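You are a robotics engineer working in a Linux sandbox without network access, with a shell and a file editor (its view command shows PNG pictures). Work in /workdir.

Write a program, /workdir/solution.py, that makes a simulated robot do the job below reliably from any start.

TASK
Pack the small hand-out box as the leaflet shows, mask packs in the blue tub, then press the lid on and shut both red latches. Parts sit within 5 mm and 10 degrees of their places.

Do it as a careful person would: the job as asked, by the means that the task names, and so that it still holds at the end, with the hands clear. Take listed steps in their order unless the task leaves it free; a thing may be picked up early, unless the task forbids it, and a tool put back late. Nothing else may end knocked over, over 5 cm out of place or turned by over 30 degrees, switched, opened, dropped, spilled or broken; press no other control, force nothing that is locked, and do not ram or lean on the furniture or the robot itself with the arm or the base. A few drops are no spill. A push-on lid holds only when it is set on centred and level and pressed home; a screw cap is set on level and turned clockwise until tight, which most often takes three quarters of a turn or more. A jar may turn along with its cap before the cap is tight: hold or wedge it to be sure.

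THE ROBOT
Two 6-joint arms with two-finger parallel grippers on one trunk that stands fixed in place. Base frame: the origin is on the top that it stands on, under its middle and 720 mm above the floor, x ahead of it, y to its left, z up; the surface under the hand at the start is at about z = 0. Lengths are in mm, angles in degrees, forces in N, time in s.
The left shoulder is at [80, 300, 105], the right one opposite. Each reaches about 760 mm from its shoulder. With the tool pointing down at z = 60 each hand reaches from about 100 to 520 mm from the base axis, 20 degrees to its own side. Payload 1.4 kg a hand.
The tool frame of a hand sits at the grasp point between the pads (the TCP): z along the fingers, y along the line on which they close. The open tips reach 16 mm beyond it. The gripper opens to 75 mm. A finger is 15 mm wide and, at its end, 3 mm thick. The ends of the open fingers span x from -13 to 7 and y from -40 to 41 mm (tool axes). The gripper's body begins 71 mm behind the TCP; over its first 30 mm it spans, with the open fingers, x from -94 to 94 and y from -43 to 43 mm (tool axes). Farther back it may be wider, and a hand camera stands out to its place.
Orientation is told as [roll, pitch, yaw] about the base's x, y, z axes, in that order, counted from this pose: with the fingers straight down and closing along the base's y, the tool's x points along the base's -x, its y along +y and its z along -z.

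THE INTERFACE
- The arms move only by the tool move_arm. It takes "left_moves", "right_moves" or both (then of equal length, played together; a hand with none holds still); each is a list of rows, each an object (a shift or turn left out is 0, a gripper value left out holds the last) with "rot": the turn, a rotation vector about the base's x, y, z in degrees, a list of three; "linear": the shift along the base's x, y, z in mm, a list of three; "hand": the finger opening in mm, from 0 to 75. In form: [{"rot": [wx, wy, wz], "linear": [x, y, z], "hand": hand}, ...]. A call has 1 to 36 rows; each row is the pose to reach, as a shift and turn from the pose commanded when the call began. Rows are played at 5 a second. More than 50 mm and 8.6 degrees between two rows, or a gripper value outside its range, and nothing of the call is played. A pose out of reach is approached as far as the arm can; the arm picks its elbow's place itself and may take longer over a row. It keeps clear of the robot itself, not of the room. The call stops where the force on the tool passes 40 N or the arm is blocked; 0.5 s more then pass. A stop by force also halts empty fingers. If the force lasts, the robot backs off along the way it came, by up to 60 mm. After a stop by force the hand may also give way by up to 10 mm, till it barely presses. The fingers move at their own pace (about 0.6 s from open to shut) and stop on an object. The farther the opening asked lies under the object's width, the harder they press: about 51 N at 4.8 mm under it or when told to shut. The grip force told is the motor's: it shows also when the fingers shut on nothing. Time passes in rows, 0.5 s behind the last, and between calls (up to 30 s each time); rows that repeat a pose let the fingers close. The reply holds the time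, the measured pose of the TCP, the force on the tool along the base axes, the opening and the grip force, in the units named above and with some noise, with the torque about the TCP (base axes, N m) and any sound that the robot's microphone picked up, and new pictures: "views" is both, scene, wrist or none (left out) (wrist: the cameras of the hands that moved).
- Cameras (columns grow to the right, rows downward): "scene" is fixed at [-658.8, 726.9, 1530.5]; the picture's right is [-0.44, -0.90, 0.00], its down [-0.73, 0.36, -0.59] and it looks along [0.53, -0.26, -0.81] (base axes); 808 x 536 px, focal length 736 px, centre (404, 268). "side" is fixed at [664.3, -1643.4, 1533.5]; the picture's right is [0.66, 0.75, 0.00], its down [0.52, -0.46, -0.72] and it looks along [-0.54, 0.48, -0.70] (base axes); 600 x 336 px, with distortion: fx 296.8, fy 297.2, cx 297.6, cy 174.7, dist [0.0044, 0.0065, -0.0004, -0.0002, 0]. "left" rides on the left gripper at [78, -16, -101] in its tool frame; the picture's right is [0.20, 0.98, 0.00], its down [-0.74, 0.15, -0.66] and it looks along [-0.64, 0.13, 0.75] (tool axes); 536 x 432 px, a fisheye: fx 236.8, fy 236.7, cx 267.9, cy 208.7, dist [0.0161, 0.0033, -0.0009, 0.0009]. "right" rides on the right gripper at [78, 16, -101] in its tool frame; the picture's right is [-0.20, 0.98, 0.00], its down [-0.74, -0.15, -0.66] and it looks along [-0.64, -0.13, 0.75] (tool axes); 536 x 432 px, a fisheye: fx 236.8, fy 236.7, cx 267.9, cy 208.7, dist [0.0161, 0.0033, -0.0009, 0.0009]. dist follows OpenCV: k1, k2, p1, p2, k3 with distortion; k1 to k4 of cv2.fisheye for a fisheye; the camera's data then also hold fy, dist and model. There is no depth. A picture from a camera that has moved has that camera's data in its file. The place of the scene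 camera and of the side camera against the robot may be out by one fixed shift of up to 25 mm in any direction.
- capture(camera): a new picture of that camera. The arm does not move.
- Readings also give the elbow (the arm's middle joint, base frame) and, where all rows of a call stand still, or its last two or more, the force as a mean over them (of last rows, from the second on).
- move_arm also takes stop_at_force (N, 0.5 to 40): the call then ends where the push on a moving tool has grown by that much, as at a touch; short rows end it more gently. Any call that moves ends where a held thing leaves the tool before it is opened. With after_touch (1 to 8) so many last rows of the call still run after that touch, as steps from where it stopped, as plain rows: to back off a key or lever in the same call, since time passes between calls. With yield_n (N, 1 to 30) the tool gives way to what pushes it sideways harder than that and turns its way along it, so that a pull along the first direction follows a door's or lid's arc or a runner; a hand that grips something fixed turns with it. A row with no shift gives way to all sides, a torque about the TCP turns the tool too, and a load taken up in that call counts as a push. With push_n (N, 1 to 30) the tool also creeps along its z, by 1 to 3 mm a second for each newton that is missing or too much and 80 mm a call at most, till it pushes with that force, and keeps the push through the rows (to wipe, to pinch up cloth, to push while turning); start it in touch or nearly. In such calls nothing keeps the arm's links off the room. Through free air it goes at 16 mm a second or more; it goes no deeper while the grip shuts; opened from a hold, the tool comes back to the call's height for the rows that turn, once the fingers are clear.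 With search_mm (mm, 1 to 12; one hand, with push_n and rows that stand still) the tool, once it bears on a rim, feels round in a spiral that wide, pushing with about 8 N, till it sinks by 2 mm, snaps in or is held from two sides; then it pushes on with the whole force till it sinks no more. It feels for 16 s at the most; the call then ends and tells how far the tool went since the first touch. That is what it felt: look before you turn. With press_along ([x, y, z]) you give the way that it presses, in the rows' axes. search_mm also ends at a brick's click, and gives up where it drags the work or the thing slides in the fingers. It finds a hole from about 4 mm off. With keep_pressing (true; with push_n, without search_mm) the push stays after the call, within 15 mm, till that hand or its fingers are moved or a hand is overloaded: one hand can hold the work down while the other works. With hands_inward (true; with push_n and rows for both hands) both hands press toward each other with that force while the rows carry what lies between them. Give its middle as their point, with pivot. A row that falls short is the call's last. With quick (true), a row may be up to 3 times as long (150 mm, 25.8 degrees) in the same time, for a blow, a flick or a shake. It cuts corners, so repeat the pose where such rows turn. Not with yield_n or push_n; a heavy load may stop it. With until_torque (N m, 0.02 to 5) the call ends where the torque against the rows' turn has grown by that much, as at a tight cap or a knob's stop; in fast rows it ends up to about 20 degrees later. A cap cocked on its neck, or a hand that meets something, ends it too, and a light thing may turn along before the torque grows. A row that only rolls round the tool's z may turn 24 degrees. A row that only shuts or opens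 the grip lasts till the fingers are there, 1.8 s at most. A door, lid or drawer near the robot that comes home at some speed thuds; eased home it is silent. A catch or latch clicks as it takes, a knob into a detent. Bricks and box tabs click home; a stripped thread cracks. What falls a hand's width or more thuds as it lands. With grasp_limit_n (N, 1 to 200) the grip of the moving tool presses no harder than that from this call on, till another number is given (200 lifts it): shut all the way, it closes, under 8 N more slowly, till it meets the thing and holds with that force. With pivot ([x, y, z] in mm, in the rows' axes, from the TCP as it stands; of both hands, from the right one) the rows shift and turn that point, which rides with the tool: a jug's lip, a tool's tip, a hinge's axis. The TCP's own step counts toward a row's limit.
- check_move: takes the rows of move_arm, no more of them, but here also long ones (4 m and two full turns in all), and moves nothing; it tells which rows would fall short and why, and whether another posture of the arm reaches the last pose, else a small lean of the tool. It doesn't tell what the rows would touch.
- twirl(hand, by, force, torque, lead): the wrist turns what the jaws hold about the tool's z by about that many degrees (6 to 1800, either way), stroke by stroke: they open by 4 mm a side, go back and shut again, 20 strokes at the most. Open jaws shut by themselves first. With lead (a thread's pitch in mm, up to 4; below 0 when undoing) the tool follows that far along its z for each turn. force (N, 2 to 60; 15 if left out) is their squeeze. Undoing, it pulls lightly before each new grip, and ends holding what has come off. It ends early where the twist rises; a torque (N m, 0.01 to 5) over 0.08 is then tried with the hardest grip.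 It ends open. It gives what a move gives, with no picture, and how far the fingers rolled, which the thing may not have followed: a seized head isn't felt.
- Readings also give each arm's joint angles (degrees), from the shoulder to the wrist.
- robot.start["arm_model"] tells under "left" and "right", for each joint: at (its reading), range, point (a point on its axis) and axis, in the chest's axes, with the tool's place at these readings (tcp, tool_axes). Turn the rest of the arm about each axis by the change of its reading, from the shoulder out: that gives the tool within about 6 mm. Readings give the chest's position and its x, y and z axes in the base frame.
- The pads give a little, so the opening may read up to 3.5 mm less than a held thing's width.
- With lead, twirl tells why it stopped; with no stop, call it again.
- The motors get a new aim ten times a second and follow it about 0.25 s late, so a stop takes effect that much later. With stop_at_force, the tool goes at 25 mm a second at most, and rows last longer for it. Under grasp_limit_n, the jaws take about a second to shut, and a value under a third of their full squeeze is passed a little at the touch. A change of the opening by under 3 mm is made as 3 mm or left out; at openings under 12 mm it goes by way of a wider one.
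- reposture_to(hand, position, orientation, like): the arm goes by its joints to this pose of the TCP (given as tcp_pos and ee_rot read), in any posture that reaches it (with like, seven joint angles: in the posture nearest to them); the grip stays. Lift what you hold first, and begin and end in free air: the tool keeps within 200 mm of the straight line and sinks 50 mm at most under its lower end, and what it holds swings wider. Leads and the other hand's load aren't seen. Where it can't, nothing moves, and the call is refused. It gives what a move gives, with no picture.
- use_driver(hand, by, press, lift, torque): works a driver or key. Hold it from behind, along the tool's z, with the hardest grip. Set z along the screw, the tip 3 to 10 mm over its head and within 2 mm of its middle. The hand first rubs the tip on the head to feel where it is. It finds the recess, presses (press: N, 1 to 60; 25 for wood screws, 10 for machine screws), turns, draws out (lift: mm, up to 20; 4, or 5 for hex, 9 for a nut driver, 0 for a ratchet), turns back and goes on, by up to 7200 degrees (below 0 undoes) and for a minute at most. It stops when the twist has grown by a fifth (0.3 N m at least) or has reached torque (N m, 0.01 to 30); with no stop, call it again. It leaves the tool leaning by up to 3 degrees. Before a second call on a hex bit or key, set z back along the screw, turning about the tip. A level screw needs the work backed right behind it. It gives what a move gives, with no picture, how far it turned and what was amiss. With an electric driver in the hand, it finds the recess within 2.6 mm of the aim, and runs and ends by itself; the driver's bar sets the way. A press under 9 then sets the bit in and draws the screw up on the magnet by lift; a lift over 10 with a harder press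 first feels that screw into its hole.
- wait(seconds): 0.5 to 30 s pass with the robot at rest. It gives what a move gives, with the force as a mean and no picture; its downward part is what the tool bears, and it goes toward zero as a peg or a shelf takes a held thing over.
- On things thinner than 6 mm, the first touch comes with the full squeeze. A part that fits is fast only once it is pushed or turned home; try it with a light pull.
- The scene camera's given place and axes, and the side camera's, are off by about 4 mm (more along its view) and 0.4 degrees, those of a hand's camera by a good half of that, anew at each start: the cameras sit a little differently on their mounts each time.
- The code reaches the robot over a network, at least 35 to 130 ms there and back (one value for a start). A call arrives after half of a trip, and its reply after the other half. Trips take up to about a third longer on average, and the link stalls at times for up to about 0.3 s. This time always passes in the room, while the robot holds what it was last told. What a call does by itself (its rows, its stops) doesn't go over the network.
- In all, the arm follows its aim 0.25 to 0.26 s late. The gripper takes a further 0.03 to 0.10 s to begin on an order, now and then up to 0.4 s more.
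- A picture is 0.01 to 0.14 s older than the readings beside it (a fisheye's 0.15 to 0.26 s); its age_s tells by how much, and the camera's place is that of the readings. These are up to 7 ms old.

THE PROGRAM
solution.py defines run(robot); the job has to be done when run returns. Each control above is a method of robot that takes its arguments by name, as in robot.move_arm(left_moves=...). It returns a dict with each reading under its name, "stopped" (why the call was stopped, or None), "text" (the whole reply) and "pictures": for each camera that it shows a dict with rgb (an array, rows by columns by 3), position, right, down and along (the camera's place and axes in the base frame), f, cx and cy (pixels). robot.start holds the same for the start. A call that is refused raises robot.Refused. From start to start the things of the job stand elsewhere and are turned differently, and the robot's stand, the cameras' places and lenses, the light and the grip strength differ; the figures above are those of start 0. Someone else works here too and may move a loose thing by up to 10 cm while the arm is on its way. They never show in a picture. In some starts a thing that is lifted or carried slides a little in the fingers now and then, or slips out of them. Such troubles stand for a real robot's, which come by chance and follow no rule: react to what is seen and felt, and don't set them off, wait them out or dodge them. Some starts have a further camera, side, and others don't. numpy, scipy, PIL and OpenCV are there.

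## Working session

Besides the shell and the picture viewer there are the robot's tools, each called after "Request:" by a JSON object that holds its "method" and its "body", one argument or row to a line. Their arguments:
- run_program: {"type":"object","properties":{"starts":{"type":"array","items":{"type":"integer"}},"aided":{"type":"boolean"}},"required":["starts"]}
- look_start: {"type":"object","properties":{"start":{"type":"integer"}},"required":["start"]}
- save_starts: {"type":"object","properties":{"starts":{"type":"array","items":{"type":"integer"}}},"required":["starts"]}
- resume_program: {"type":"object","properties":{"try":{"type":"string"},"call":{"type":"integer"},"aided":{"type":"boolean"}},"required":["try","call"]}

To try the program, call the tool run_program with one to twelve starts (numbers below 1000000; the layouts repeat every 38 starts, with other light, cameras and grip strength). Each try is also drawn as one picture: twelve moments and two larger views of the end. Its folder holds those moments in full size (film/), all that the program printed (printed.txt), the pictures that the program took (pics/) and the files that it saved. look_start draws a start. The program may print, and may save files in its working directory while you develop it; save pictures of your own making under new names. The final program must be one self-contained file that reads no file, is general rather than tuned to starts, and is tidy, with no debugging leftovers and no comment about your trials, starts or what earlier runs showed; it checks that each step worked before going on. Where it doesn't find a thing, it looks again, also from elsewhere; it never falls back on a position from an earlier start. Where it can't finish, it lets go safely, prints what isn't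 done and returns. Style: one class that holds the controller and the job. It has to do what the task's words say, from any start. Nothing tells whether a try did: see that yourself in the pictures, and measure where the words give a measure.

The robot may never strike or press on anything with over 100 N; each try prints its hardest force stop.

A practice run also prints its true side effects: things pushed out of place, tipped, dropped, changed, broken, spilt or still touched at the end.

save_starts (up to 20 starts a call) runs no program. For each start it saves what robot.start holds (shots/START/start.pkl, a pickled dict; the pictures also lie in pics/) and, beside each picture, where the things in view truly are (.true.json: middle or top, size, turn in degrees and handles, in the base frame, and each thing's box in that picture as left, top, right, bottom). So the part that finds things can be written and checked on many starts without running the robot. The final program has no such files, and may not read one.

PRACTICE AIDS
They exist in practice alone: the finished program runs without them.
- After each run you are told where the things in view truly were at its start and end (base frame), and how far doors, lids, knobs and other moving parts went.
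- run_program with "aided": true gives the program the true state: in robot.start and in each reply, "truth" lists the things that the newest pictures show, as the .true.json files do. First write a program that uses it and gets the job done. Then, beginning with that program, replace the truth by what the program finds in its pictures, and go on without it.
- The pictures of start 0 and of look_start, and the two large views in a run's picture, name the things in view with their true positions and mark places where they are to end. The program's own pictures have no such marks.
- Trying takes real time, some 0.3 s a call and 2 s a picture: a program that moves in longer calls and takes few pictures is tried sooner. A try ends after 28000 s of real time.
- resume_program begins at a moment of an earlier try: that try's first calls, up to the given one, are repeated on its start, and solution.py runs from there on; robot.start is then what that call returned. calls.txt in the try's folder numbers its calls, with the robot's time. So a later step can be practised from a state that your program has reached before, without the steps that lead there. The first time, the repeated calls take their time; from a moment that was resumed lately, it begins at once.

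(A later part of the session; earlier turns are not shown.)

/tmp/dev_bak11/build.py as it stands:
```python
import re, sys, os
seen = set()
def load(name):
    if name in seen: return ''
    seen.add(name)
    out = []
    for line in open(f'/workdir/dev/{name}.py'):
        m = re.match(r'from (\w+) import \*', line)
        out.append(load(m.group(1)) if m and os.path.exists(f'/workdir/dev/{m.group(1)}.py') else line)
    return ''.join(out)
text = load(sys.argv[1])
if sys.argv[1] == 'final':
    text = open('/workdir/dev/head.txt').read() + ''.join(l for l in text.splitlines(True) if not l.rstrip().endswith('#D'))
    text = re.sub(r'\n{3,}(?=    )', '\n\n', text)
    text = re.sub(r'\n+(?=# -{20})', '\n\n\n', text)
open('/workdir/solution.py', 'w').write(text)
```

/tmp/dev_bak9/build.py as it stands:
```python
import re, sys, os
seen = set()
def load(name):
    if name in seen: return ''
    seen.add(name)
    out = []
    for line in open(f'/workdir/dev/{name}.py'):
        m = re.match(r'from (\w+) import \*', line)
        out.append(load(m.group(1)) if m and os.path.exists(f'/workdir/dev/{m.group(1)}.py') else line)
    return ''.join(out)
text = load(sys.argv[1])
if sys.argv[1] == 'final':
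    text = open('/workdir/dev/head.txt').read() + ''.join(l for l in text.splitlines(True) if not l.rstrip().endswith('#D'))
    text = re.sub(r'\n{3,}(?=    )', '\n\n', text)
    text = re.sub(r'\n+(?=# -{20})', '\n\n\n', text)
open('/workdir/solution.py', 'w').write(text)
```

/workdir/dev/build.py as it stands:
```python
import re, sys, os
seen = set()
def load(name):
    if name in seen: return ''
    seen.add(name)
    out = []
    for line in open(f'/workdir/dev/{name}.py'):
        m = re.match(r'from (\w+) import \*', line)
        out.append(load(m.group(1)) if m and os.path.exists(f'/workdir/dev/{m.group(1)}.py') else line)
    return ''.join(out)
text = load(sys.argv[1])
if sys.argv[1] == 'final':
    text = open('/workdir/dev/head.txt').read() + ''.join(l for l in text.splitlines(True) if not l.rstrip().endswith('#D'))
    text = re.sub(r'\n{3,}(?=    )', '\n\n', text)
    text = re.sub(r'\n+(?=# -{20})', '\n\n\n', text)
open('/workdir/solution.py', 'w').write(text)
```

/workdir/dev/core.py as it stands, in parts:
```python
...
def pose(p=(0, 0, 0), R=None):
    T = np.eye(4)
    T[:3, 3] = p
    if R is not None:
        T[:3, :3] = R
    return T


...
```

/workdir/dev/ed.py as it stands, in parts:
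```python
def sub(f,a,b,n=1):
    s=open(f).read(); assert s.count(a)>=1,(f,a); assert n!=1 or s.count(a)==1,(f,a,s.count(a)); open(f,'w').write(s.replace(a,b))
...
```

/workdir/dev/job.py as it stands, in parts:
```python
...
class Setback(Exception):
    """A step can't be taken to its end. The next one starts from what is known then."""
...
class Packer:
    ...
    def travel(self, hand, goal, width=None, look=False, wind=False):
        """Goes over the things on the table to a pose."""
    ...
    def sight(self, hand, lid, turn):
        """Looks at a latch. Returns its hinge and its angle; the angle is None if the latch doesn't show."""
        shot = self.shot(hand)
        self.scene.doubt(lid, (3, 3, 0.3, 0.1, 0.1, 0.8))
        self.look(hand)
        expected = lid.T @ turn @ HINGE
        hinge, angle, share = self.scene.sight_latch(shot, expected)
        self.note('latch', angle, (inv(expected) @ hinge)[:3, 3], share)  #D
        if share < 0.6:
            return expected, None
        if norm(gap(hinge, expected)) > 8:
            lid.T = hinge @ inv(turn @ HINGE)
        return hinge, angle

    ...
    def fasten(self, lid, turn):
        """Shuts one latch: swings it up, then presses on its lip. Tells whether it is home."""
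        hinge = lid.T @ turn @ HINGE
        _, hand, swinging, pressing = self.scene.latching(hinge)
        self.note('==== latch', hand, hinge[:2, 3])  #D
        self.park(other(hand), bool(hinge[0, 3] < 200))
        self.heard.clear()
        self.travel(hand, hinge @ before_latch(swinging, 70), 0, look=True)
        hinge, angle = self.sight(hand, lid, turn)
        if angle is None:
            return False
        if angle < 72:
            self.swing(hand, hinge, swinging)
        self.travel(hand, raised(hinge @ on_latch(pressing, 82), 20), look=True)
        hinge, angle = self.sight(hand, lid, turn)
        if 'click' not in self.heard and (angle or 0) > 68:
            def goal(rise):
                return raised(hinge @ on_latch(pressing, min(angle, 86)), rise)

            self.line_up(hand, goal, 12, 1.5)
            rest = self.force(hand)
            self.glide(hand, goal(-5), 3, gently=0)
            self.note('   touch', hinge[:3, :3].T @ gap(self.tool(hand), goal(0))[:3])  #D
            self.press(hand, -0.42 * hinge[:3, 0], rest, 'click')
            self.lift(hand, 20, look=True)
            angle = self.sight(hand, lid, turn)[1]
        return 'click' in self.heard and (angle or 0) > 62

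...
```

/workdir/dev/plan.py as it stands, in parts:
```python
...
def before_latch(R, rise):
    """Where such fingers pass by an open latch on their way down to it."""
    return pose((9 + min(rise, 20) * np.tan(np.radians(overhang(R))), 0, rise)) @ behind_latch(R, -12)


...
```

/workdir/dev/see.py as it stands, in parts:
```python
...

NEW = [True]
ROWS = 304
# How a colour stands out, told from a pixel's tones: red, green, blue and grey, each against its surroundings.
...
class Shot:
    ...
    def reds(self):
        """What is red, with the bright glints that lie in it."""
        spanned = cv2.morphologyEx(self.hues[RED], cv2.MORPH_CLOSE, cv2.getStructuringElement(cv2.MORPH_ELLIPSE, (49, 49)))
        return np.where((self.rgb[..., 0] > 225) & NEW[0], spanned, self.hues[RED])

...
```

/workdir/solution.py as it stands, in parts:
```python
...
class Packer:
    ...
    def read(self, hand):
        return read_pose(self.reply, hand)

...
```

```bash
cd /workdir/dev; cat > e1.py <<'E'
from ed import *
sub('see.py','NEW = [True]\n','')
sub('see.py','np.where((self.rgb[..., 0] > 225) & NEW[0], spanned','np.where(self.rgb[..., 0] > 225, spanned')
sub('job.py','        if share < 0.6:\n            return expected, None','        if share < 0.72:\n            return expected, None')
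sub('job.py','''        self.travel(hand, hinge @ before_latch(swinging, 70), 0, look=True)
        hinge, angle = self.sight(hand, lid, turn)
        if angle is None:
            return False
''','''        for aside in (0, 45, -45):
            self.travel(hand, hinge @ pose((0, aside, 0)) @ before_latch(swinging, 70), 0, look=True)
            hinge, angle = self.sight(hand, lid, turn)
            if angle is not None:
                break
        else:
            self.astray = True
            raise Setback('a latch is not where it was')
''')
sub('job.py',"return 'click' in self.heard and (angle or 0) > 62","return 'click' in self.heard and (angle is None or angle > 62)")
E
PYTHONPATH=. python3 e1.py; cat plan.py
```

```text
from find import *

# ---------------------------------------------------------------- planning

# How far each kind goes straight down into its place.
ENTRY = {'tub': 50.0, 'mask': 46.0, 'wipes': 30.0, 'bottle': 30.0, 'lid': 14.0}
# The gap at each pad on the way to a thing and after letting it go.
OPEN, RELEASE = 7.0, 3.0
TIP = 16.5
# How far hand and load keep above all else on their way over the table.
HEADROOM = 16.0
# How far the hand may lean across its closing line when it takes a thing; the thing then tips to meet the pads.
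LEANS = {'tub': (0, 12, 22, 32, 42), 'mask': (0, -12, 12, -22, 22, -32, 32), 'bottle': (0,), 'lid': (0, -10, 10)}
LEANS['wipes'] = LEANS['mask']
DRAG_LEANS = {'lid': (0, -12, 12, -24, 24, -34, 34, -44, 44), 'box': (0,)}
# The camera mast and the arms' feet.
FIXTURES = [slab(-51, 51, -51, 51, 0, 57), slab(-35, 35, -35, 35, 0, 96), slab(-90, 19, -19, 19, 0, 700)] + [
    b + (60, y, 0) for y in (-300, 300) for b in (slab(-40, 40, -105, 105, 0, 22), slab(-62, 62, -62, 62, 0, 160))]

# The room that the turning shoulders take, and the layer over the table in which things stand.
SHOULDERS = [slab(-75, 75, -75, 75, 0, 220) + (60, y, 0) for y in (-300, 300)], np.eye(4)
LAYER = [slab(-900, 1100, -1200, 1200, 0, 85)], np.eye(4)
# Poses from which to take a closer look at something.
STATIONS = {hand: np.array([polar(hand, out, r, z, pitch, turn) for out in range(-70, 81, 15) for r in range(130, 490, 50)
                            for z in (140, 200) for pitch in (-40, -20, 0, 15) for turn in range(-100, 101, 50)]) for hand in SIDE}


class Grip:
    """A way to take a thing: the tool's pose G in the thing's frame, and the thickness between the pads. The hand comes
    from the thing's top, turned by R and then tilted about its closing line. The fingertips pass the point at by depth.
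    A bar, which has no wall below it, is taken less deep when the hand leans."""

    def __init__(self, at, R, tilt, thickness, cost, depth, flip=0, bar=False):
        self.at, self.across, self.up, self.by_top = np.array(at, float), R[:, 1], R[:, 2], R[2, 2] > 0.9
        self.G = pose(at, R @ rz(flip) @ ry(tilt) @ DOWN) @ pose((0, 0, depth - TIP))
        self.tilt, self.thickness, self.cost, self.depth, self.bar = tilt, thickness, cost + (tilt / 30) ** 2, depth, bar

    def leaned(self, lean):
        leaning = rotv(lean * np.cross(self.up, self.across))
        return pose(self.at, leaning) @ pose(-self.at) @ self.G @ pose((0, 0, -self.bar * min(abs(lean) / 4, 5)))

    def opening(self, lean, room=OPEN):
        if self.bar:
            return self.thickness + 2 * room
        return min((self.thickness + 2 * room + 2 * self.depth * abs(np.sin(np.radians(lean)))) / np.cos(np.radians(lean)), 75)


TILTS = np.arange(-42, 43, 7)
PACKS = {'mask': 18, 'wipes': 21}
GRIPS = {
    'bottle': [Grip((0, 0, 58), rz(0), t, 17.5, 0, 9.5) for t in TILTS],
    'lid': [Grip((x, 0, 31), rz(0), t, 18, abs(x) / 15, 13.5, bar=True) for t in TILTS for x in (0, -15, 15, -30, 30)],
    'box': [Grip((x, y, 70), rz(0), t, 6, abs(x) / 30, 10.5, f) for t in TILTS[::2] for f in (0, 180) for x in (0, -30, 30) for y in (-104, 104)],
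    'tub': [Grip((54, y, 37), rz(-90), t, 3, abs(y) / 40, 10.5, f) for t in TILTS[1:-1] for f in (0, 180) for y in np.arange(-72, 73, 18)]
           + [Grip((x, 93, 37), rz(0), t, 3, 1 + abs(x) / 40, 10.5, f) for t in TILTS[1:-1] for f in (0, 180) for x in (0, -25, 25)],
    **{kind: [Grip((x, 0, 47), rz(0), t, thickness, (x / 25) ** 2, 11.5) for t in TILTS for x in (0, -17, 17, -32, 32)]
       for kind, thickness in PACKS.items()},
}
# Ways to pick up what has fallen over, in sets of one thickness: a pack from its face, or from its bottom or end.
HOLDS = {
    'bottle': [[Grip((0, 0, 19), ry(90), t, 26, 0, 6, f) for t in TILTS[::2] for f in (0, 180)]],
    **{kind: [[Grip((x, 0, 28), rx(-90), t, 56, 1 - abs(x) / 30, 4.5, f) for t in TILTS[::2] for f in (0, 180) for x in (-28, -12, 12, 28)],
              [Grip(at, R, t, thickness, 0, 11.5, f) for t in TILTS[::2] for f in (0, 180)
               for at, R in (((-15, 0, 9), rx(180)), ((15, 0, 9), rx(180)), ((37, 0, 22), ry(90)))]] for kind, thickness in PACKS.items()},
}


def turns(kind):
    """The turns that leave a thing looking the same."""
    return np.array([flat(0, 0, a) for a in range(0, 360, {'bottle': 15, 'box': 360}.get(kind, 180))])


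def slanted(place, end, angle, shift):
    """A pack's pose near its place, with one end (1 or -1) dipped by an angle and that end's lower corner shifted outward."""
    return place @ pose((end * (50 + shift), 0, 0), ry(end * angle)) @ pose((-end * 50, 0, 0))


def hand_points(width):
    """Points on the hand, each with the room that it wants."""
    along, back, thick = np.array(FINGER).T
    points = []
    for z in (16.5, 10, 4, -2, -9, -16, -23, -30, -38, -46, -54, -70):
        b, t = np.interp(-z, -along, back), np.interp(-z, -along, thick)
        points += [(x, s * (width / 2 + y), z, max(0, -z / 14 - 1)) for x in np.linspace(7, b, 2 + int((7 - b) / 14))
                   for s in (1, -1) for y in ((0, t) if x in (7, b) else (t,))]
    points += [(x, y, -78, 8) for x in (-90, -65, -40, -15, 5) for y in (-40, 0, 40)]
    points += [(80, y, -103, 22) for y in (-14, 14)] + [(35, 0, -108, 20)] + [(-44, 0, z, 48) for z in (-120, -165)]
    return np.array(points, float)


def thing_points(thing, T):
    """Points round the bottom and the top of a thing at T."""
    low, high = thing.bounds
    V = corners(np.array([low, high if thing.kind != 'lid' else high * (1, 1, 0.3)]))
    parts = [spread(V, np.array([0, 2, 6, 4, 0]) + k, 14.0) for k in (0, 1)]
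    P = np.vstack([V] + [V[a] + (V[b] - V[a]) * f for a, b, f in parts])
    return np.c_[apply(T, P), np.zeros(len(P))]


class Room:
    """Solids on the table as upright prisms. One that is as long as it is wide counts as round."""

    def __init__(self, placed):
        self.prisms = []
        for solids, T in [(FIXTURES, np.eye(4))] + placed:
            axis = T[:3, np.argmin(np.abs(T[2, :2]) + (0, 0.2))]
            R = rz(np.degrees(np.arctan2(axis[1], axis[0])))
            for solid in solids:
                P = apply(T, corners(solid)) @ R
                half = np.ptp(P, axis=0)[:2] / 2
                radius = half.min() if np.ptp(half) < 1 else 0
                self.prisms.append((R[:2, :2], (P.max(0) + P.min(0))[:2] / 2, half - radius, radius, P[:, 2].max()))

    def clearance(self, Ts, points, enough=12.0):
        """For each pose, the least room that the points riding on it have."""
        P = carried(Ts, points)
        low = P[..., 2] - points[:, 3]
        lowest, span = low.min(1), (norm(points[:, :3]) + points[:, 3]).max() + enough
        out = np.minimum(lowest + 1, enough)
        for R, middle, half, radius, top in self.prisms:
            near = np.flatnonzero((lowest < top + enough) & (np.max(np.abs(Ts[:, :2, 3] @ R - middle) - half, 1) < span + radius))
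            i, j = np.nonzero(low[near] < top + enough)
            if len(i):
                x, y = (np.abs(P[near[i], j, :2] @ R - middle) - half).T
                aside = np.where((x > 0) & (y > 0), np.hypot(x, y), np.maximum(x, y)) - radius - points[j, 3]
                np.minimum.at(out, near[i], np.maximum(aside, low[near[i], j] - top))
        return out


def box_points(latches):
    """Points round the foot of the box and along its latches, which reach out so far from its middle."""
    V = rounded(150, 107, 14, 20, 6)
    a, b, f = spread(V, np.r_[:len(V), 0], 8.0)
    ends = [np.c_[np.full(8, x), np.linspace(-35, 35, 8), np.full(8, 56)] for x in (-latches, latches)]
    return np.pad(np.vstack([V[a] + (V[b] - V[a]) * f] + ends), ((0, 0), (0, 1)))


def leaflet_depth(Ts, points):
    """How deep the points come into the region where the leaflet stands."""
    P = carried(Ts, points)
    return np.max(np.minimum(P[..., 0] + points[:, 3] - 550 - 0.4 * P[..., 2], 200 - P[..., 1]), 1).clip(0)


def shoulder_depth(hand, Ts, points):
    """How deep the points come into the margin that the robot keeps round the arm's own shoulder."""
    P = carried(Ts, points) - shoulder(hand)
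    return np.max(np.minimum(78 - norm(P[..., :2]), 70 - P[..., 2]) + points[:, 3], 1).clip(0)


def finger_edges(R):
    """The four long edges of the closed fingers, held as R, from their tips up."""
    return np.array([[(x, s * thick, z) for z, back, thick in FINGER for x in [(7.5, back)[k]]] for k in (0, 1) for s in (1, -1)]) @ R.T


def overhang(R):
    """How far from upright the inner side of such fingers is near the tips. The more, the better it lifts a latch."""
    edges = finger_edges(R)
    low, high = [min(np.interp(edges[:, 0, 2].max() + z, edge[:, 2], edge[:, 0]) for edge in edges) for z in (3, 11)]
    return np.degrees(np.arctan2(high - low, 8))


def behind_latch(R, angle):
    """Where such fingers bear on a latch from outside when it stands at an angle; told from its hinge."""
    edges = finger_edges(R)
    points = np.vstack([corners(part) for part in LATCH]) @ ry(angle)
    past = np.interp(angle, (-12, 90), (9, 4))
    inner = edges[np.argsort([np.interp(edges[:, 0, 2].max() + past, edge[:, 2], edge[:, 0]) for edge in edges])[:2]]
    height = points[-2, 2] - past - inner[:, 0, 2].mean()
    out = max(np.max(points[:, 0] - np.interp(points[:, 2] - height, edge[:, 2], edge[:, 0], left=99)) for edge in edges)
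    return pose((out, -np.interp(points[-2, 2] - height, inner[0, :, 2], inner[:, :, 1].mean(0)), height), R)


def before_latch(R, rise):
    """Where such fingers pass by an open latch on their way down to it."""
    return pose((9 + min(rise, 20) * np.tan(np.radians(overhang(R))), 0, rise)) @ behind_latch(R, -12)


def on_latch(R, angle):
    """Where closed fingers, held as R, stand on a latch's lip; told from its hinge."""
    tip = corners(slab(-10, 7.5, -2.8, 2.8, TIP, TIP)) @ R.T
    lowest = np.average(tip, 0, np.exp(-tip[:, 2]))
    return pose(ry(-angle) @ (27.7, 0, 11.5) - lowest, R)


def attitudes(tilts, spins):
    """Ways to hold the hand at a latch: tilted to point inward, leaning along the hinge, and spun."""
    return [(tilt, lean, ry(tilt) @ rx(lean) @ rz(spin) @ DOWN) for tilt in tilts for lean in range(-45, 46, 15) for spin in spins]


# The ways to swing a latch up and to press it home: how awkward each is, and poses that the tool comes to.
SWINGS = [(((overhang(R) - 40) / 8) ** 2 + (lean / 40) ** 2, [before_latch(R, 0), before_latch(R, 25), behind_latch(R, 35), behind_latch(R, 85)])
          for _, lean, R in attitudes(range(18, 55, 6), range(-90, 91, 30)) if 10 < overhang(R) < 46]
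PRESSES = [(((tilt - 10) / 12) ** 2 + (lean / 16) ** 2, [on_latch(R, 82)]) for tilt, lean, R in attitudes(range(-16, 25, 8), (0, 90, -90, 180))]


class Carry:
    """One trip of a thing: who takes it and how, and where it goes. Both turns are of its like turns."""

    def __init__(self, cost=np.inf, hand=None, thing=None, grip=None, lean=0, turn=None, place=None, end_turn=None, drag=False):
        self.cost, self.hand, self.thing, self.grip, self.lean = cost, hand, thing, grip, lean
        self.turn, self.place, self.end_turn, self.drag = turn, place, end_turn, drag


def cheapest(carries):
    return min(carries, key=lambda carry: carry.cost, default=Carry())


class Planner(Finder):
    """A scene that can also work out how to carry its things."""

    def standing(self, *without):
        """What is in the hand's way. A pack in its slot gives way a little."""
        return [([b * (1, 0.75 if t.packed and t.kind in ('mask', 'wipes') else 1, 1) for b in t.solids + t.clear_solids], t.T)
                for t in self.things if not t.holder and t not in without]

    def readings(self, hand, Ts):
        return ik(hand, inv(self.foot(hand)) @ Ts) - self.errors[hand][:6]

    def eased(self, hand, T):
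        """T, with the tool pitched outward as far as the wrist needs it."""
        axis = unit(np.cross(T[:3, 3] - shoulder(hand), UP))
        tries = np.tile(T, (45, 1, 1))
        tries[:, :3, :3] = Rotation.from_rotvec(np.outer(np.arange(45), axis), degrees=True).as_matrix() @ T[:3, :3]
        q = self.readings(hand, tries)
        return tries[np.argmax(np.minimum(np.minimum(HIGH[3] - q[:, 3], q[:, 2] - LOW[2]), 3))]

    def aloft(self, hand, T, points):
        """T, raised until the points on the hand are clear of all that stands on the table."""
        top = max([75] + [t.top() for t in self.things if not t.holder])
        for _ in range(3):
            lowest = np.min(apply(T, points[:, :3])[:, 2] - points[:, 3])
            T = self.eased(hand, raised(T, max(top + HEADROOM - lowest, 0)))
        return T

    def climb(self, hand, T, points, least=0):
        """Poses from T straight up."""
        top = self.aloft(hand, raised(T, least), points)
        rises = np.linspace(0, top[2, 3] - T[2, 3], 2 + int((top[2, 3] - T[2, 3]) / 15))[1:-1]
        return [T] + [self.eased(hand, raised(T, rise)) for rise in rises] + [top]

    def wall_depth(self, Ts, points):
        return np.max(carried(Ts, points)[..., 1] + points[:, 3] + 12 - self.wall, 1).clip(0)

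    def trespass(self, Ts, points):
        """How badly the points on a hand, or the wrist over them, come too near the leaflet or the wall."""
        return leaflet_depth(Ts, points) + 8 * self.wall_depth(Ts, np.vstack([points, (-CRANK, 0, -HAND - WRIST, 88)]))

    def faults(self, Ts, points):
        """How much too near the points on a hand come to anything at each of the poses."""
        return self.trespass(Ts, points) + 4 * (12 - Room(self.standing() + [SHOULDERS]).clearance(Ts, points))

    def route(self, hand, start, goal, points, stops):
        """Tool poses from start to goal: up, across and down, drawing the hand in or out where the way asks for it.
        The more often the arm has been stopped on its way, the farther the hand is drawn in."""
        up, down = self.climb(hand, start, points), self.climb(hand, goal, points)[::-1]
        a, b = ik(hand, up[-1]), ik(hand, down[0])
        found = []
        for k, r in enumerate([(None, 380, 300, 220), (300, 220), (220,)][stops]):
            bend = 0 if r is None else (ik(hand, polar(hand, 0, r, 170, -10)) - (a + b) / 2) * (0, 1, 1, 1, 1, 0)
            shares = np.linspace(0, 1, 3 + int(np.abs(b - a).max() / 6))[1:-1]
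            way = np.array([self.aloft(hand, fk(hand, a + (b - a) * f + bend * np.sin(np.pi * f) ** 0.7), points) for f in shares])
            fault = self.faults(way, points).max()
            found.append((fault + 6 * k, way))
            if fault < 6:
                break
        return up + list(min(found, key=lambda f: f[0])[1]) + down

    def visit_costs(self, hand, Ts, room, width, straight):
        """What it costs to come down to each of the tool poses; infinite where the arm can't."""
        shape, Ts = Ts.shape[:-2], Ts.reshape(-1, 4, 4)
        q = self.readings(hand, Ts)
        slack = np.minimum(margin(q), margin(self.readings(hand, raised(Ts, straight))))
< truncated lines 273-311 >
...lean):
        """How wide the fingers go to take a thing; less wide in the crowded box."""
        return grip.opening(lean, RELEASE + 0.5 if self.in_box(thing) and thing.middle()[2] < 55 else OPEN)

    def options(self, hand, kind, grips, places, room, use, width, straight, lean=0):
        """The cost of a visit for each of the places, the grips in use and the like turns."""
        S = turns(kind)
        cost = np.full((len(places), len(grips), len(S)), np.inf)
        if len(use):
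            Ts = np.array(places)[:, None, None] @ S[None, None] @ np.array([grips[g].leaned(lean) for g in use])[None, :, None]
            cost[:, use] = self.visit_costs(hand, Ts, room, width, straight) + (grips is not GRIPS[kind]) * 30 * Ts[..., 2, 1] ** 2
        return cost

    def tipping(self, thing, grip, lean):
        """For each like turn, what it costs that a thing has to tip to meet the pads of a leaning hand."""
        tipped = raised(thing.T @ turns(thing.kind) @ grip.leaned(lean) @ inv(grip.G), 3)
        cramped = Room(self.standing(thing)).clearance(tipped, thing_points(thing, np.eye(4))) < 0
        return (lean / 14) ** 2 + cramped * (thing.kind in PACKS) * abs(lean) / 4

    def takes(self, hand, thing, grips, leans, use=None):
        """For each of the grips: the cost of taking a thing where it is, with the best turn and lean."""
        kind, use = thing.kind, range(len(grips)) if use is None else use
        room = Room(self.standing(thing) + [(thing.solids if kind == 'tub' else thing.clear_solids, thing.T)])
        cost = np.stack([self.options(hand, kind, grips, [thing.T], room, use, self.opening(thing, grips[0], lean), 25, lean)[0]
                         + self.tipping(thing, grips[0], lean) for lean in leans], 1)
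        lean, turn = np.unravel_index(cost.reshape(len(grips), -1).argmin(1), cost.shape[1:])
        tries = thing.tries[hand]
        wary = tries * (1.5 + 2 * np.random.default_rng(tries).random(len(grips)))
        return cost.min((1, 2)) + wary + [g.cost for g in grips], turns(kind)[turn], np.array(leans)[lean]

    def puts(self, hand, thing, places, use=None, straight=None):
        """For each place and grip: the cost of putting a thing there with the best turn, and that turn."""
        grips = GRIPS[thing.kind]
        cost = self.options(hand, thing.kind, grips, places, Room(self.standing(thing)), range(len(grips)) if use is None else use,
                            grips[0].thickness + 2 * RELEASE, ENTRY[thing.kind] if straight is None else straight)
        return cost.min(2), turns(thing.kind)[cost.argmin(2)]

    def pick_up(self, thing):
        """The cheapest way to get a thing into a hand, wherever it is to go then."""
        sets, leans = (HOLDS.get(thing.kind, []), (0, -9, 9)) if thing.fallen() else ([GRIPS[thing.kind]], LEANS[thing.kind])
        found = []
        for hand in SIDE:
            for grips in sets:
                take, starts, lean = self.takes(hand, thing, grips, leans)
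                found += [Carry(take[g], hand, thing, grips[g], lean[g], starts[g]) for g in np.argsort(take)[:8] if take[g] < np.inf]
        for carry in found if thing.fallen() else []:
            carry.cost += self.handover(thing, carry.hand, inv(carry.grip.G), carry.grip.thickness).cost / 2
        return cheapest(found)

    def handover(self, thing, giver, held, thickness):
        """Where in the air the other hand can best take by its top a thing that lies as held in the giver's, and how."""
        taker, kind, room = other(giver), thing.kind, Room([LAYER])
        attitudes = Rotation.from_euler('yxz', np.mgrid[-90:91:30, -90:91:30, 0:360:20].reshape(3, -1).T, degrees=True).as_matrix()
        poses = np.array([pose((x, y, 180), R) for x in (250, 320, 390) for y in (-60, 0, 60) for R in attitudes]) @ pose(-MIDDLE[kind])

        def visits(hand, tools, width):
            Ts = tools[:, None] @ np.array([np.eye(4), pose((0, 0, -80))])
            inward = (tools[:, 1, 3] - 170 * tools[:, 1, 2] - 44 * tools[:, 1, 0]) * -SIDE[hand]
            return self.visit_costs(hand, Ts, room, width, 0).max(1) + ramp(inward, -100, 60) * 4

        cost = visits(giver, poses @ inv(held), 75) + 2 * (1 - poses[:, 2, 2])
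        cost += thing.tries[taker] * 2 * np.random.default_rng(thing.tries[taker]).random(len(cost))
        poses, cost = poses[np.argsort(cost)[:1500]], np.sort(cost)[:1500]
        theirs, found = hand_points(min(thickness + 14, 75)), []
        for grip in [grip for grip in GRIPS[kind] if grip.tilt in (-14, 0, 14)]:
            for S in turns(kind)[::3 if kind == 'bottle' else 1]:
                mine = hand_points(grip.opening(0))
                apart = np.min(norm(apply(held @ S @ grip.G, mine[:, :3])[:, None] - theirs[:, :3]) - mine[:, 3:] - theirs[:, 3])
                if apart > 10:
                    total = cost + visits(taker, poses @ S @ grip.G, 40) + grip.cost + 30 / (apart - 5)
                    found.append(Carry(total.min(), taker, None, grip, 0, S, poses[np.argmin(total)]))
        return cheapest(found)

    def direct(self, things, places):
        """The cheapest way to carry one of the things to one of the places."""
        kind, found = things[0].kind, []
        for hand in SIDE:
            put, ends = self.puts(hand, things[0], places)
            for thing in things:
                take, starts, leans = self.takes(hand, thing, GRIPS[kind], LEANS[kind], np.flatnonzero(np.isfinite(put).any(0)))
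                p, g = np.unravel_index(np.argmin(put + take), put.shape)
                found.append(Carry(put[p, g] + take[g], hand, thing, GRIPS[kind][g], leans[g], starts[g], places[p], ends[p, g]))
        return cheapest(found)

    def free(self, thing, Ts):
        """Which of the poses leave room on the table all round a thing."""
        points = thing_points(thing, np.eye(4))
        points = np.vstack([points, points * (0.5, 0.5, 1, 1)])
        others = [(t.solids + [t.bounds], raised(t.T, 150)) for t in self.things if not t.holder and t is not thing]
        return Room(others + [SHOULDERS]).clearance(raised(Ts, 20), points, 20) - self.wall_depth(Ts, points) > 14

    def spots(self, thing):
        """Poses where a thing can be stood for a new grip: on the table and, for the tub, on the empty rack."""
        yaws = {'bottle': [0], 'tub': range(0, 180, 20), 'lid': range(0, 180, 20)}.get(thing.kind, range(0, 180, 30))
        spots = np.array([flat(x, self.wall - y, a) for x in range(130, 540, 40) for y in range(200, 1300, 40) for a in yaws])
        spots = spots[leaflet_depth(spots, thing_points(thing, np.eye(4))) == 0]
        spots = spots[self.free(thing, spots)]
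        box = self.all('box')[0]
        spots = spots[np.argsort(norm(spots[:, :2, 3] - box.T[:2, 3]) + 0.3 * norm(spots[:, :2, 3] - thing.T[:2, 3]))][:600]
        spots = list(spots[np.random.default_rng(0).permutation(len(spots))[:150]])
        if thing.kind == 'tub' and not any(t.packed for t in self.things):
            spots += [box.T @ flat(14, 0, a, 28.2) for a in (70, 80, 90, 100, 110)]
        return spots

    def aside(self, hand, thing, tool):
        """A pose in which to put a carried thing down on the table near by: upright if it is held by its top."""
        held, rest = thing.T, np.eye(4)
        if not thing.grip.by_top:
            rest = laid(thing.kind, pose(R=DOWN) @ pose(-thing.middle()) @ held)
        thing.T = tool @ held
        spots = np.array([spot @ S @ rest for spot in self.spots(thing) if spot[2, 3] == 0 for S in turns(thing.kind)])
        thing.T = held
        cost = self.visit_costs(hand, spots @ inv(held), Room(self.standing()), thing.grip.opening(0), 15) + 9 * ~self.free(thing, spots)
        return spots[np.argmin(cost + norm(spots[:, :2, 3] - tool[:2, 3]) / 150)]

    def drags(self, thing):
        """Poses to which a thing can be slid toward the arms."""
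        ends = []
        for d in [(x, y, 0, 0, 0, a) for x in range(-280, -20, 50) for y in range(-150, 151, 50) for a in range(-60, 61, 20)]:
            way = np.array([nudge(thing.T, np.multiply(d, f)) for f in (0.3, 0.65, 1)])
            ends.append(way)
        ends = np.array(ends)
        return list(ends[self.free(thing, ends.reshape(-1, 4, 4)).reshape(-1, 3).all(1), 2])

    def onward(self, thing, spots, places):
        """What it would cost to carry a thing on from each of the spots."""
        kind, cost = thing.kind, 25 + norm(np.array(spots)[:, :2, 3] - places[0][:2, 3]) / 30
        for hand in SIDE:
            put = self.puts(hand, thing, places)[0].min(0) + [g.cost for g in GRIPS[kind]]
            use = [g for g in np.argsort(put)[:14] if put[g] < np.inf]
            take = self.options(hand, kind, GRIPS[kind], spots, Room(self.standing(thing)), use, GRIPS[kind][0].opening(0), 25).min(2)
            cost = np.minimum(cost, (take + put).min(1))
        return cost

    def relay(self, thing, places):
        """The cheapest first trip of a way over a free spot."""
        kind, spots, found = thing.kind, self.spots(thing), []
        onward = self.onward(thing, spots, places) if spots else None
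        for hand in SIDE if spots else []:
            take, starts, leans = self.takes(hand, thing, GRIPS[kind], LEANS[kind])
            put, ends = self.puts(hand, thing, spots, [g for g in np.argsort(take)[:24] if take[g] < np.inf], 15)
            total = put + take + onward[:, None]
            p, g = np.unravel_index(np.argmin(total), total.shape)
            found.append(Carry(total[p, g], hand, thing, GRIPS[kind][g], leans[g], starts[g], spots[p], ends[p, g]))
        return cheapest(found)

    def draw_near(self, thing, places):
        """The cheapest way to draw a thing nearer over the table."""
        ends = np.array(self.drags(thing))
        if not len(ends):
            return Carry()
        return self.slide(thing, ends, self.onward(thing, ends, places) + np.array([norm(gap(T, thing.T)) for T in ends]) / 100)

    def slide(self, thing, ends, onward):
        """The cheapest way to slide a thing to one of the ends, each with its onward cost."""
        kind, found = thing.kind, []
        for hand in SIDE:
            take, starts, leans = self.takes(hand, thing, GRIPS[kind], DRAG_LEANS[kind])
            for g in [g for g in np.argsort(take)[:6] if take[g] < np.inf]:
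                tools = ends @ starts[g] @ GRIPS[kind][g].leaned(leans[g])
                total = self.visit_costs(hand, tools, Room(self.standing(thing)), 35, 20) + onward + take[g] / 2
                p = np.argmin(total)
                found.append(Carry(total[p], hand, thing, GRIPS[kind][g], leans[g], starts[g], ends[p], starts[g], drag=True))
        return cheapest(found)

    def choose(self, things, places):
        """The next trip that brings one of the things to one of the places, or nearer to it. What has fallen over is
        only picked up, and so is a thing that stands in the way of one that can't be got at."""
        standing = sorted([t for t in things if not t.fallen()], key=lambda t: norm(t.T[:2, 3] - places[0][:2, 3]))
        best, detour = self.direct(standing, places) if standing else Carry(), Carry()
        for thing in standing if best.cost > 11 else []:
            if detour.cost > 20:
                detour = cheapest([detour, self.relay(thing, places)] + [self.draw_near(thing, places) for _ in range(thing.kind == 'lid')])
        best = detour if detour.cost + 3 < best.cost else best
        if best.cost == np.inf:
            best = cheapest([self.pick_up(thing) for thing in things if thing.fallen()])
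        if best.cost == np.inf:
            near = [t for t in self.things if t not in self.kit() + things and any(
                norm(t.middle() - thing.middle()) < norm(t.bounds[1] - MIDDLE[t.kind]) + 90 for thing in things)]
            best = cheapest([self.pick_up(thing) for thing in near])
        return best

    def make_way(self):
        """The way to slide the empty box off an arm's foot, if it stands where the shoulder would meet the lid."""
        box, points = self.all('box')[0], box_points(193)
        depth = max(shoulder_depth(hand, box.T[None], points)[0] for hand in SIDE)
        if depth < 3 or self.kit() != [box] or sum(box.tries.values()) > 1:
            return None
        ends = np.array([pose((x, y, 0)) @ box.T for x in range(0, 31, 6) for y in range(-18, 19, 6)])
        clear = Room(self.standing(box) + [SHOULDERS]).clearance(ends, points)
        carry = self.slide(box, ends, np.where(clear > 3, norm(ends[:, :2, 3] - box.T[:2, 3]) / 3 - clear, np.inf))
        return carry if carry.cost < np.inf else None

    def latching(self, hinge):
        """What it costs to shut a latch, with the hand and its attitudes to swing the latch up and to press it home."""
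        found = []
        for hand in SIDE:
            swing, press = [self.visit_costs(hand, hinge @ np.array([poses for _, poses in ways]), Room([]), 0, 12).max(1)
                            + [cost for cost, _ in ways] for ways in (SWINGS, PRESSES)]
            R, pressings = SWINGS[np.argmin(swing)][1][0][:3, :3], np.array([poses[0][:3, :3] for _, poses in PRESSES])
            press += norm(vec(R.T @ pressings)) / 150
            found.append((swing.min() + press.min(), hand, R, pressings[np.argmin(press)]))
        return min(found, key=lambda plan: plan[0])

    def slides(self, lid, moves, latches):
        """Where the closed box gets to by those of the moves that keep it as clear of the fixtures and the leaflet as it is."""
        points = box_points(latches) - (0, 0, SEAT, 0)
        ways = np.array([[nudge(lid.T, np.multiply(move, share)) for share in np.linspace(0, 1, 7)] for move in moves])
        Ts = ways.reshape(-1, 4, 4)
        clear = (Room([]).clearance(Ts, points) - leaflet_depth(Ts, points)).reshape(len(ways), -1)
        return ways[clear.min(1) > min(clear[0, 0], 8) - 1, -1]

    def make_room(self, lid, latches):
        """The way to slide and turn the closed box, if one of the latches is hard to get at where it stands."""
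        def cost(T):
            return sum(self.latching(T @ turn @ HINGE)[0] for turn in latches)

        if cost(lid.T) < 4.2 * len(latches):
            return None
        ends = self.slides(lid, [(x, y, 0, 0, 0, a) for x in (0, 25) for y in (-30, 0, 30) for a in range(-60, 61, 15)], 193)
        carry = self.slide(lid, ends, np.array([cost(T) + norm(gap(T, lid.T)) / 50 for T in ends]))
        return carry if carry.cost < cost(lid.T) else None

    def bring_home(self, lid, home):
        """The way to slide the closed box back to where it stood."""
        moves = [gap(home, lid.T) + (x, 0, 0, 0, 0, a) for x in (0, 16) for a in (-10, 0, 10)]
        ends = self.slides(lid, [np.zeros(6)] + [np.multiply(move, share) for move in moves for share in (0.5, 1)], 178)
        return self.slide(lid, ends, np.array([norm(gap(T, home)) / 4 for T in ends]))
```

```bash
cd /workdir/dev; cat conf.json; python3 build.py devrun; python3 -c "import ast;ast.parse(open('/workdir/solution.py').read())"; cat nt.sh
```

```text
{"minutes":45}
#!/bin/bash
# brief notes of a run
grep -E "rests|====|SLID|SLIP|ASIDE|NOT SEEN|lid at|latch|swung|heard|stop|LOST|SETBACK|FOUND${2}" /workdir/runs/$1/notes.txt | grep -v -E "changed by as much|stops so far" | cut -c1-150
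```

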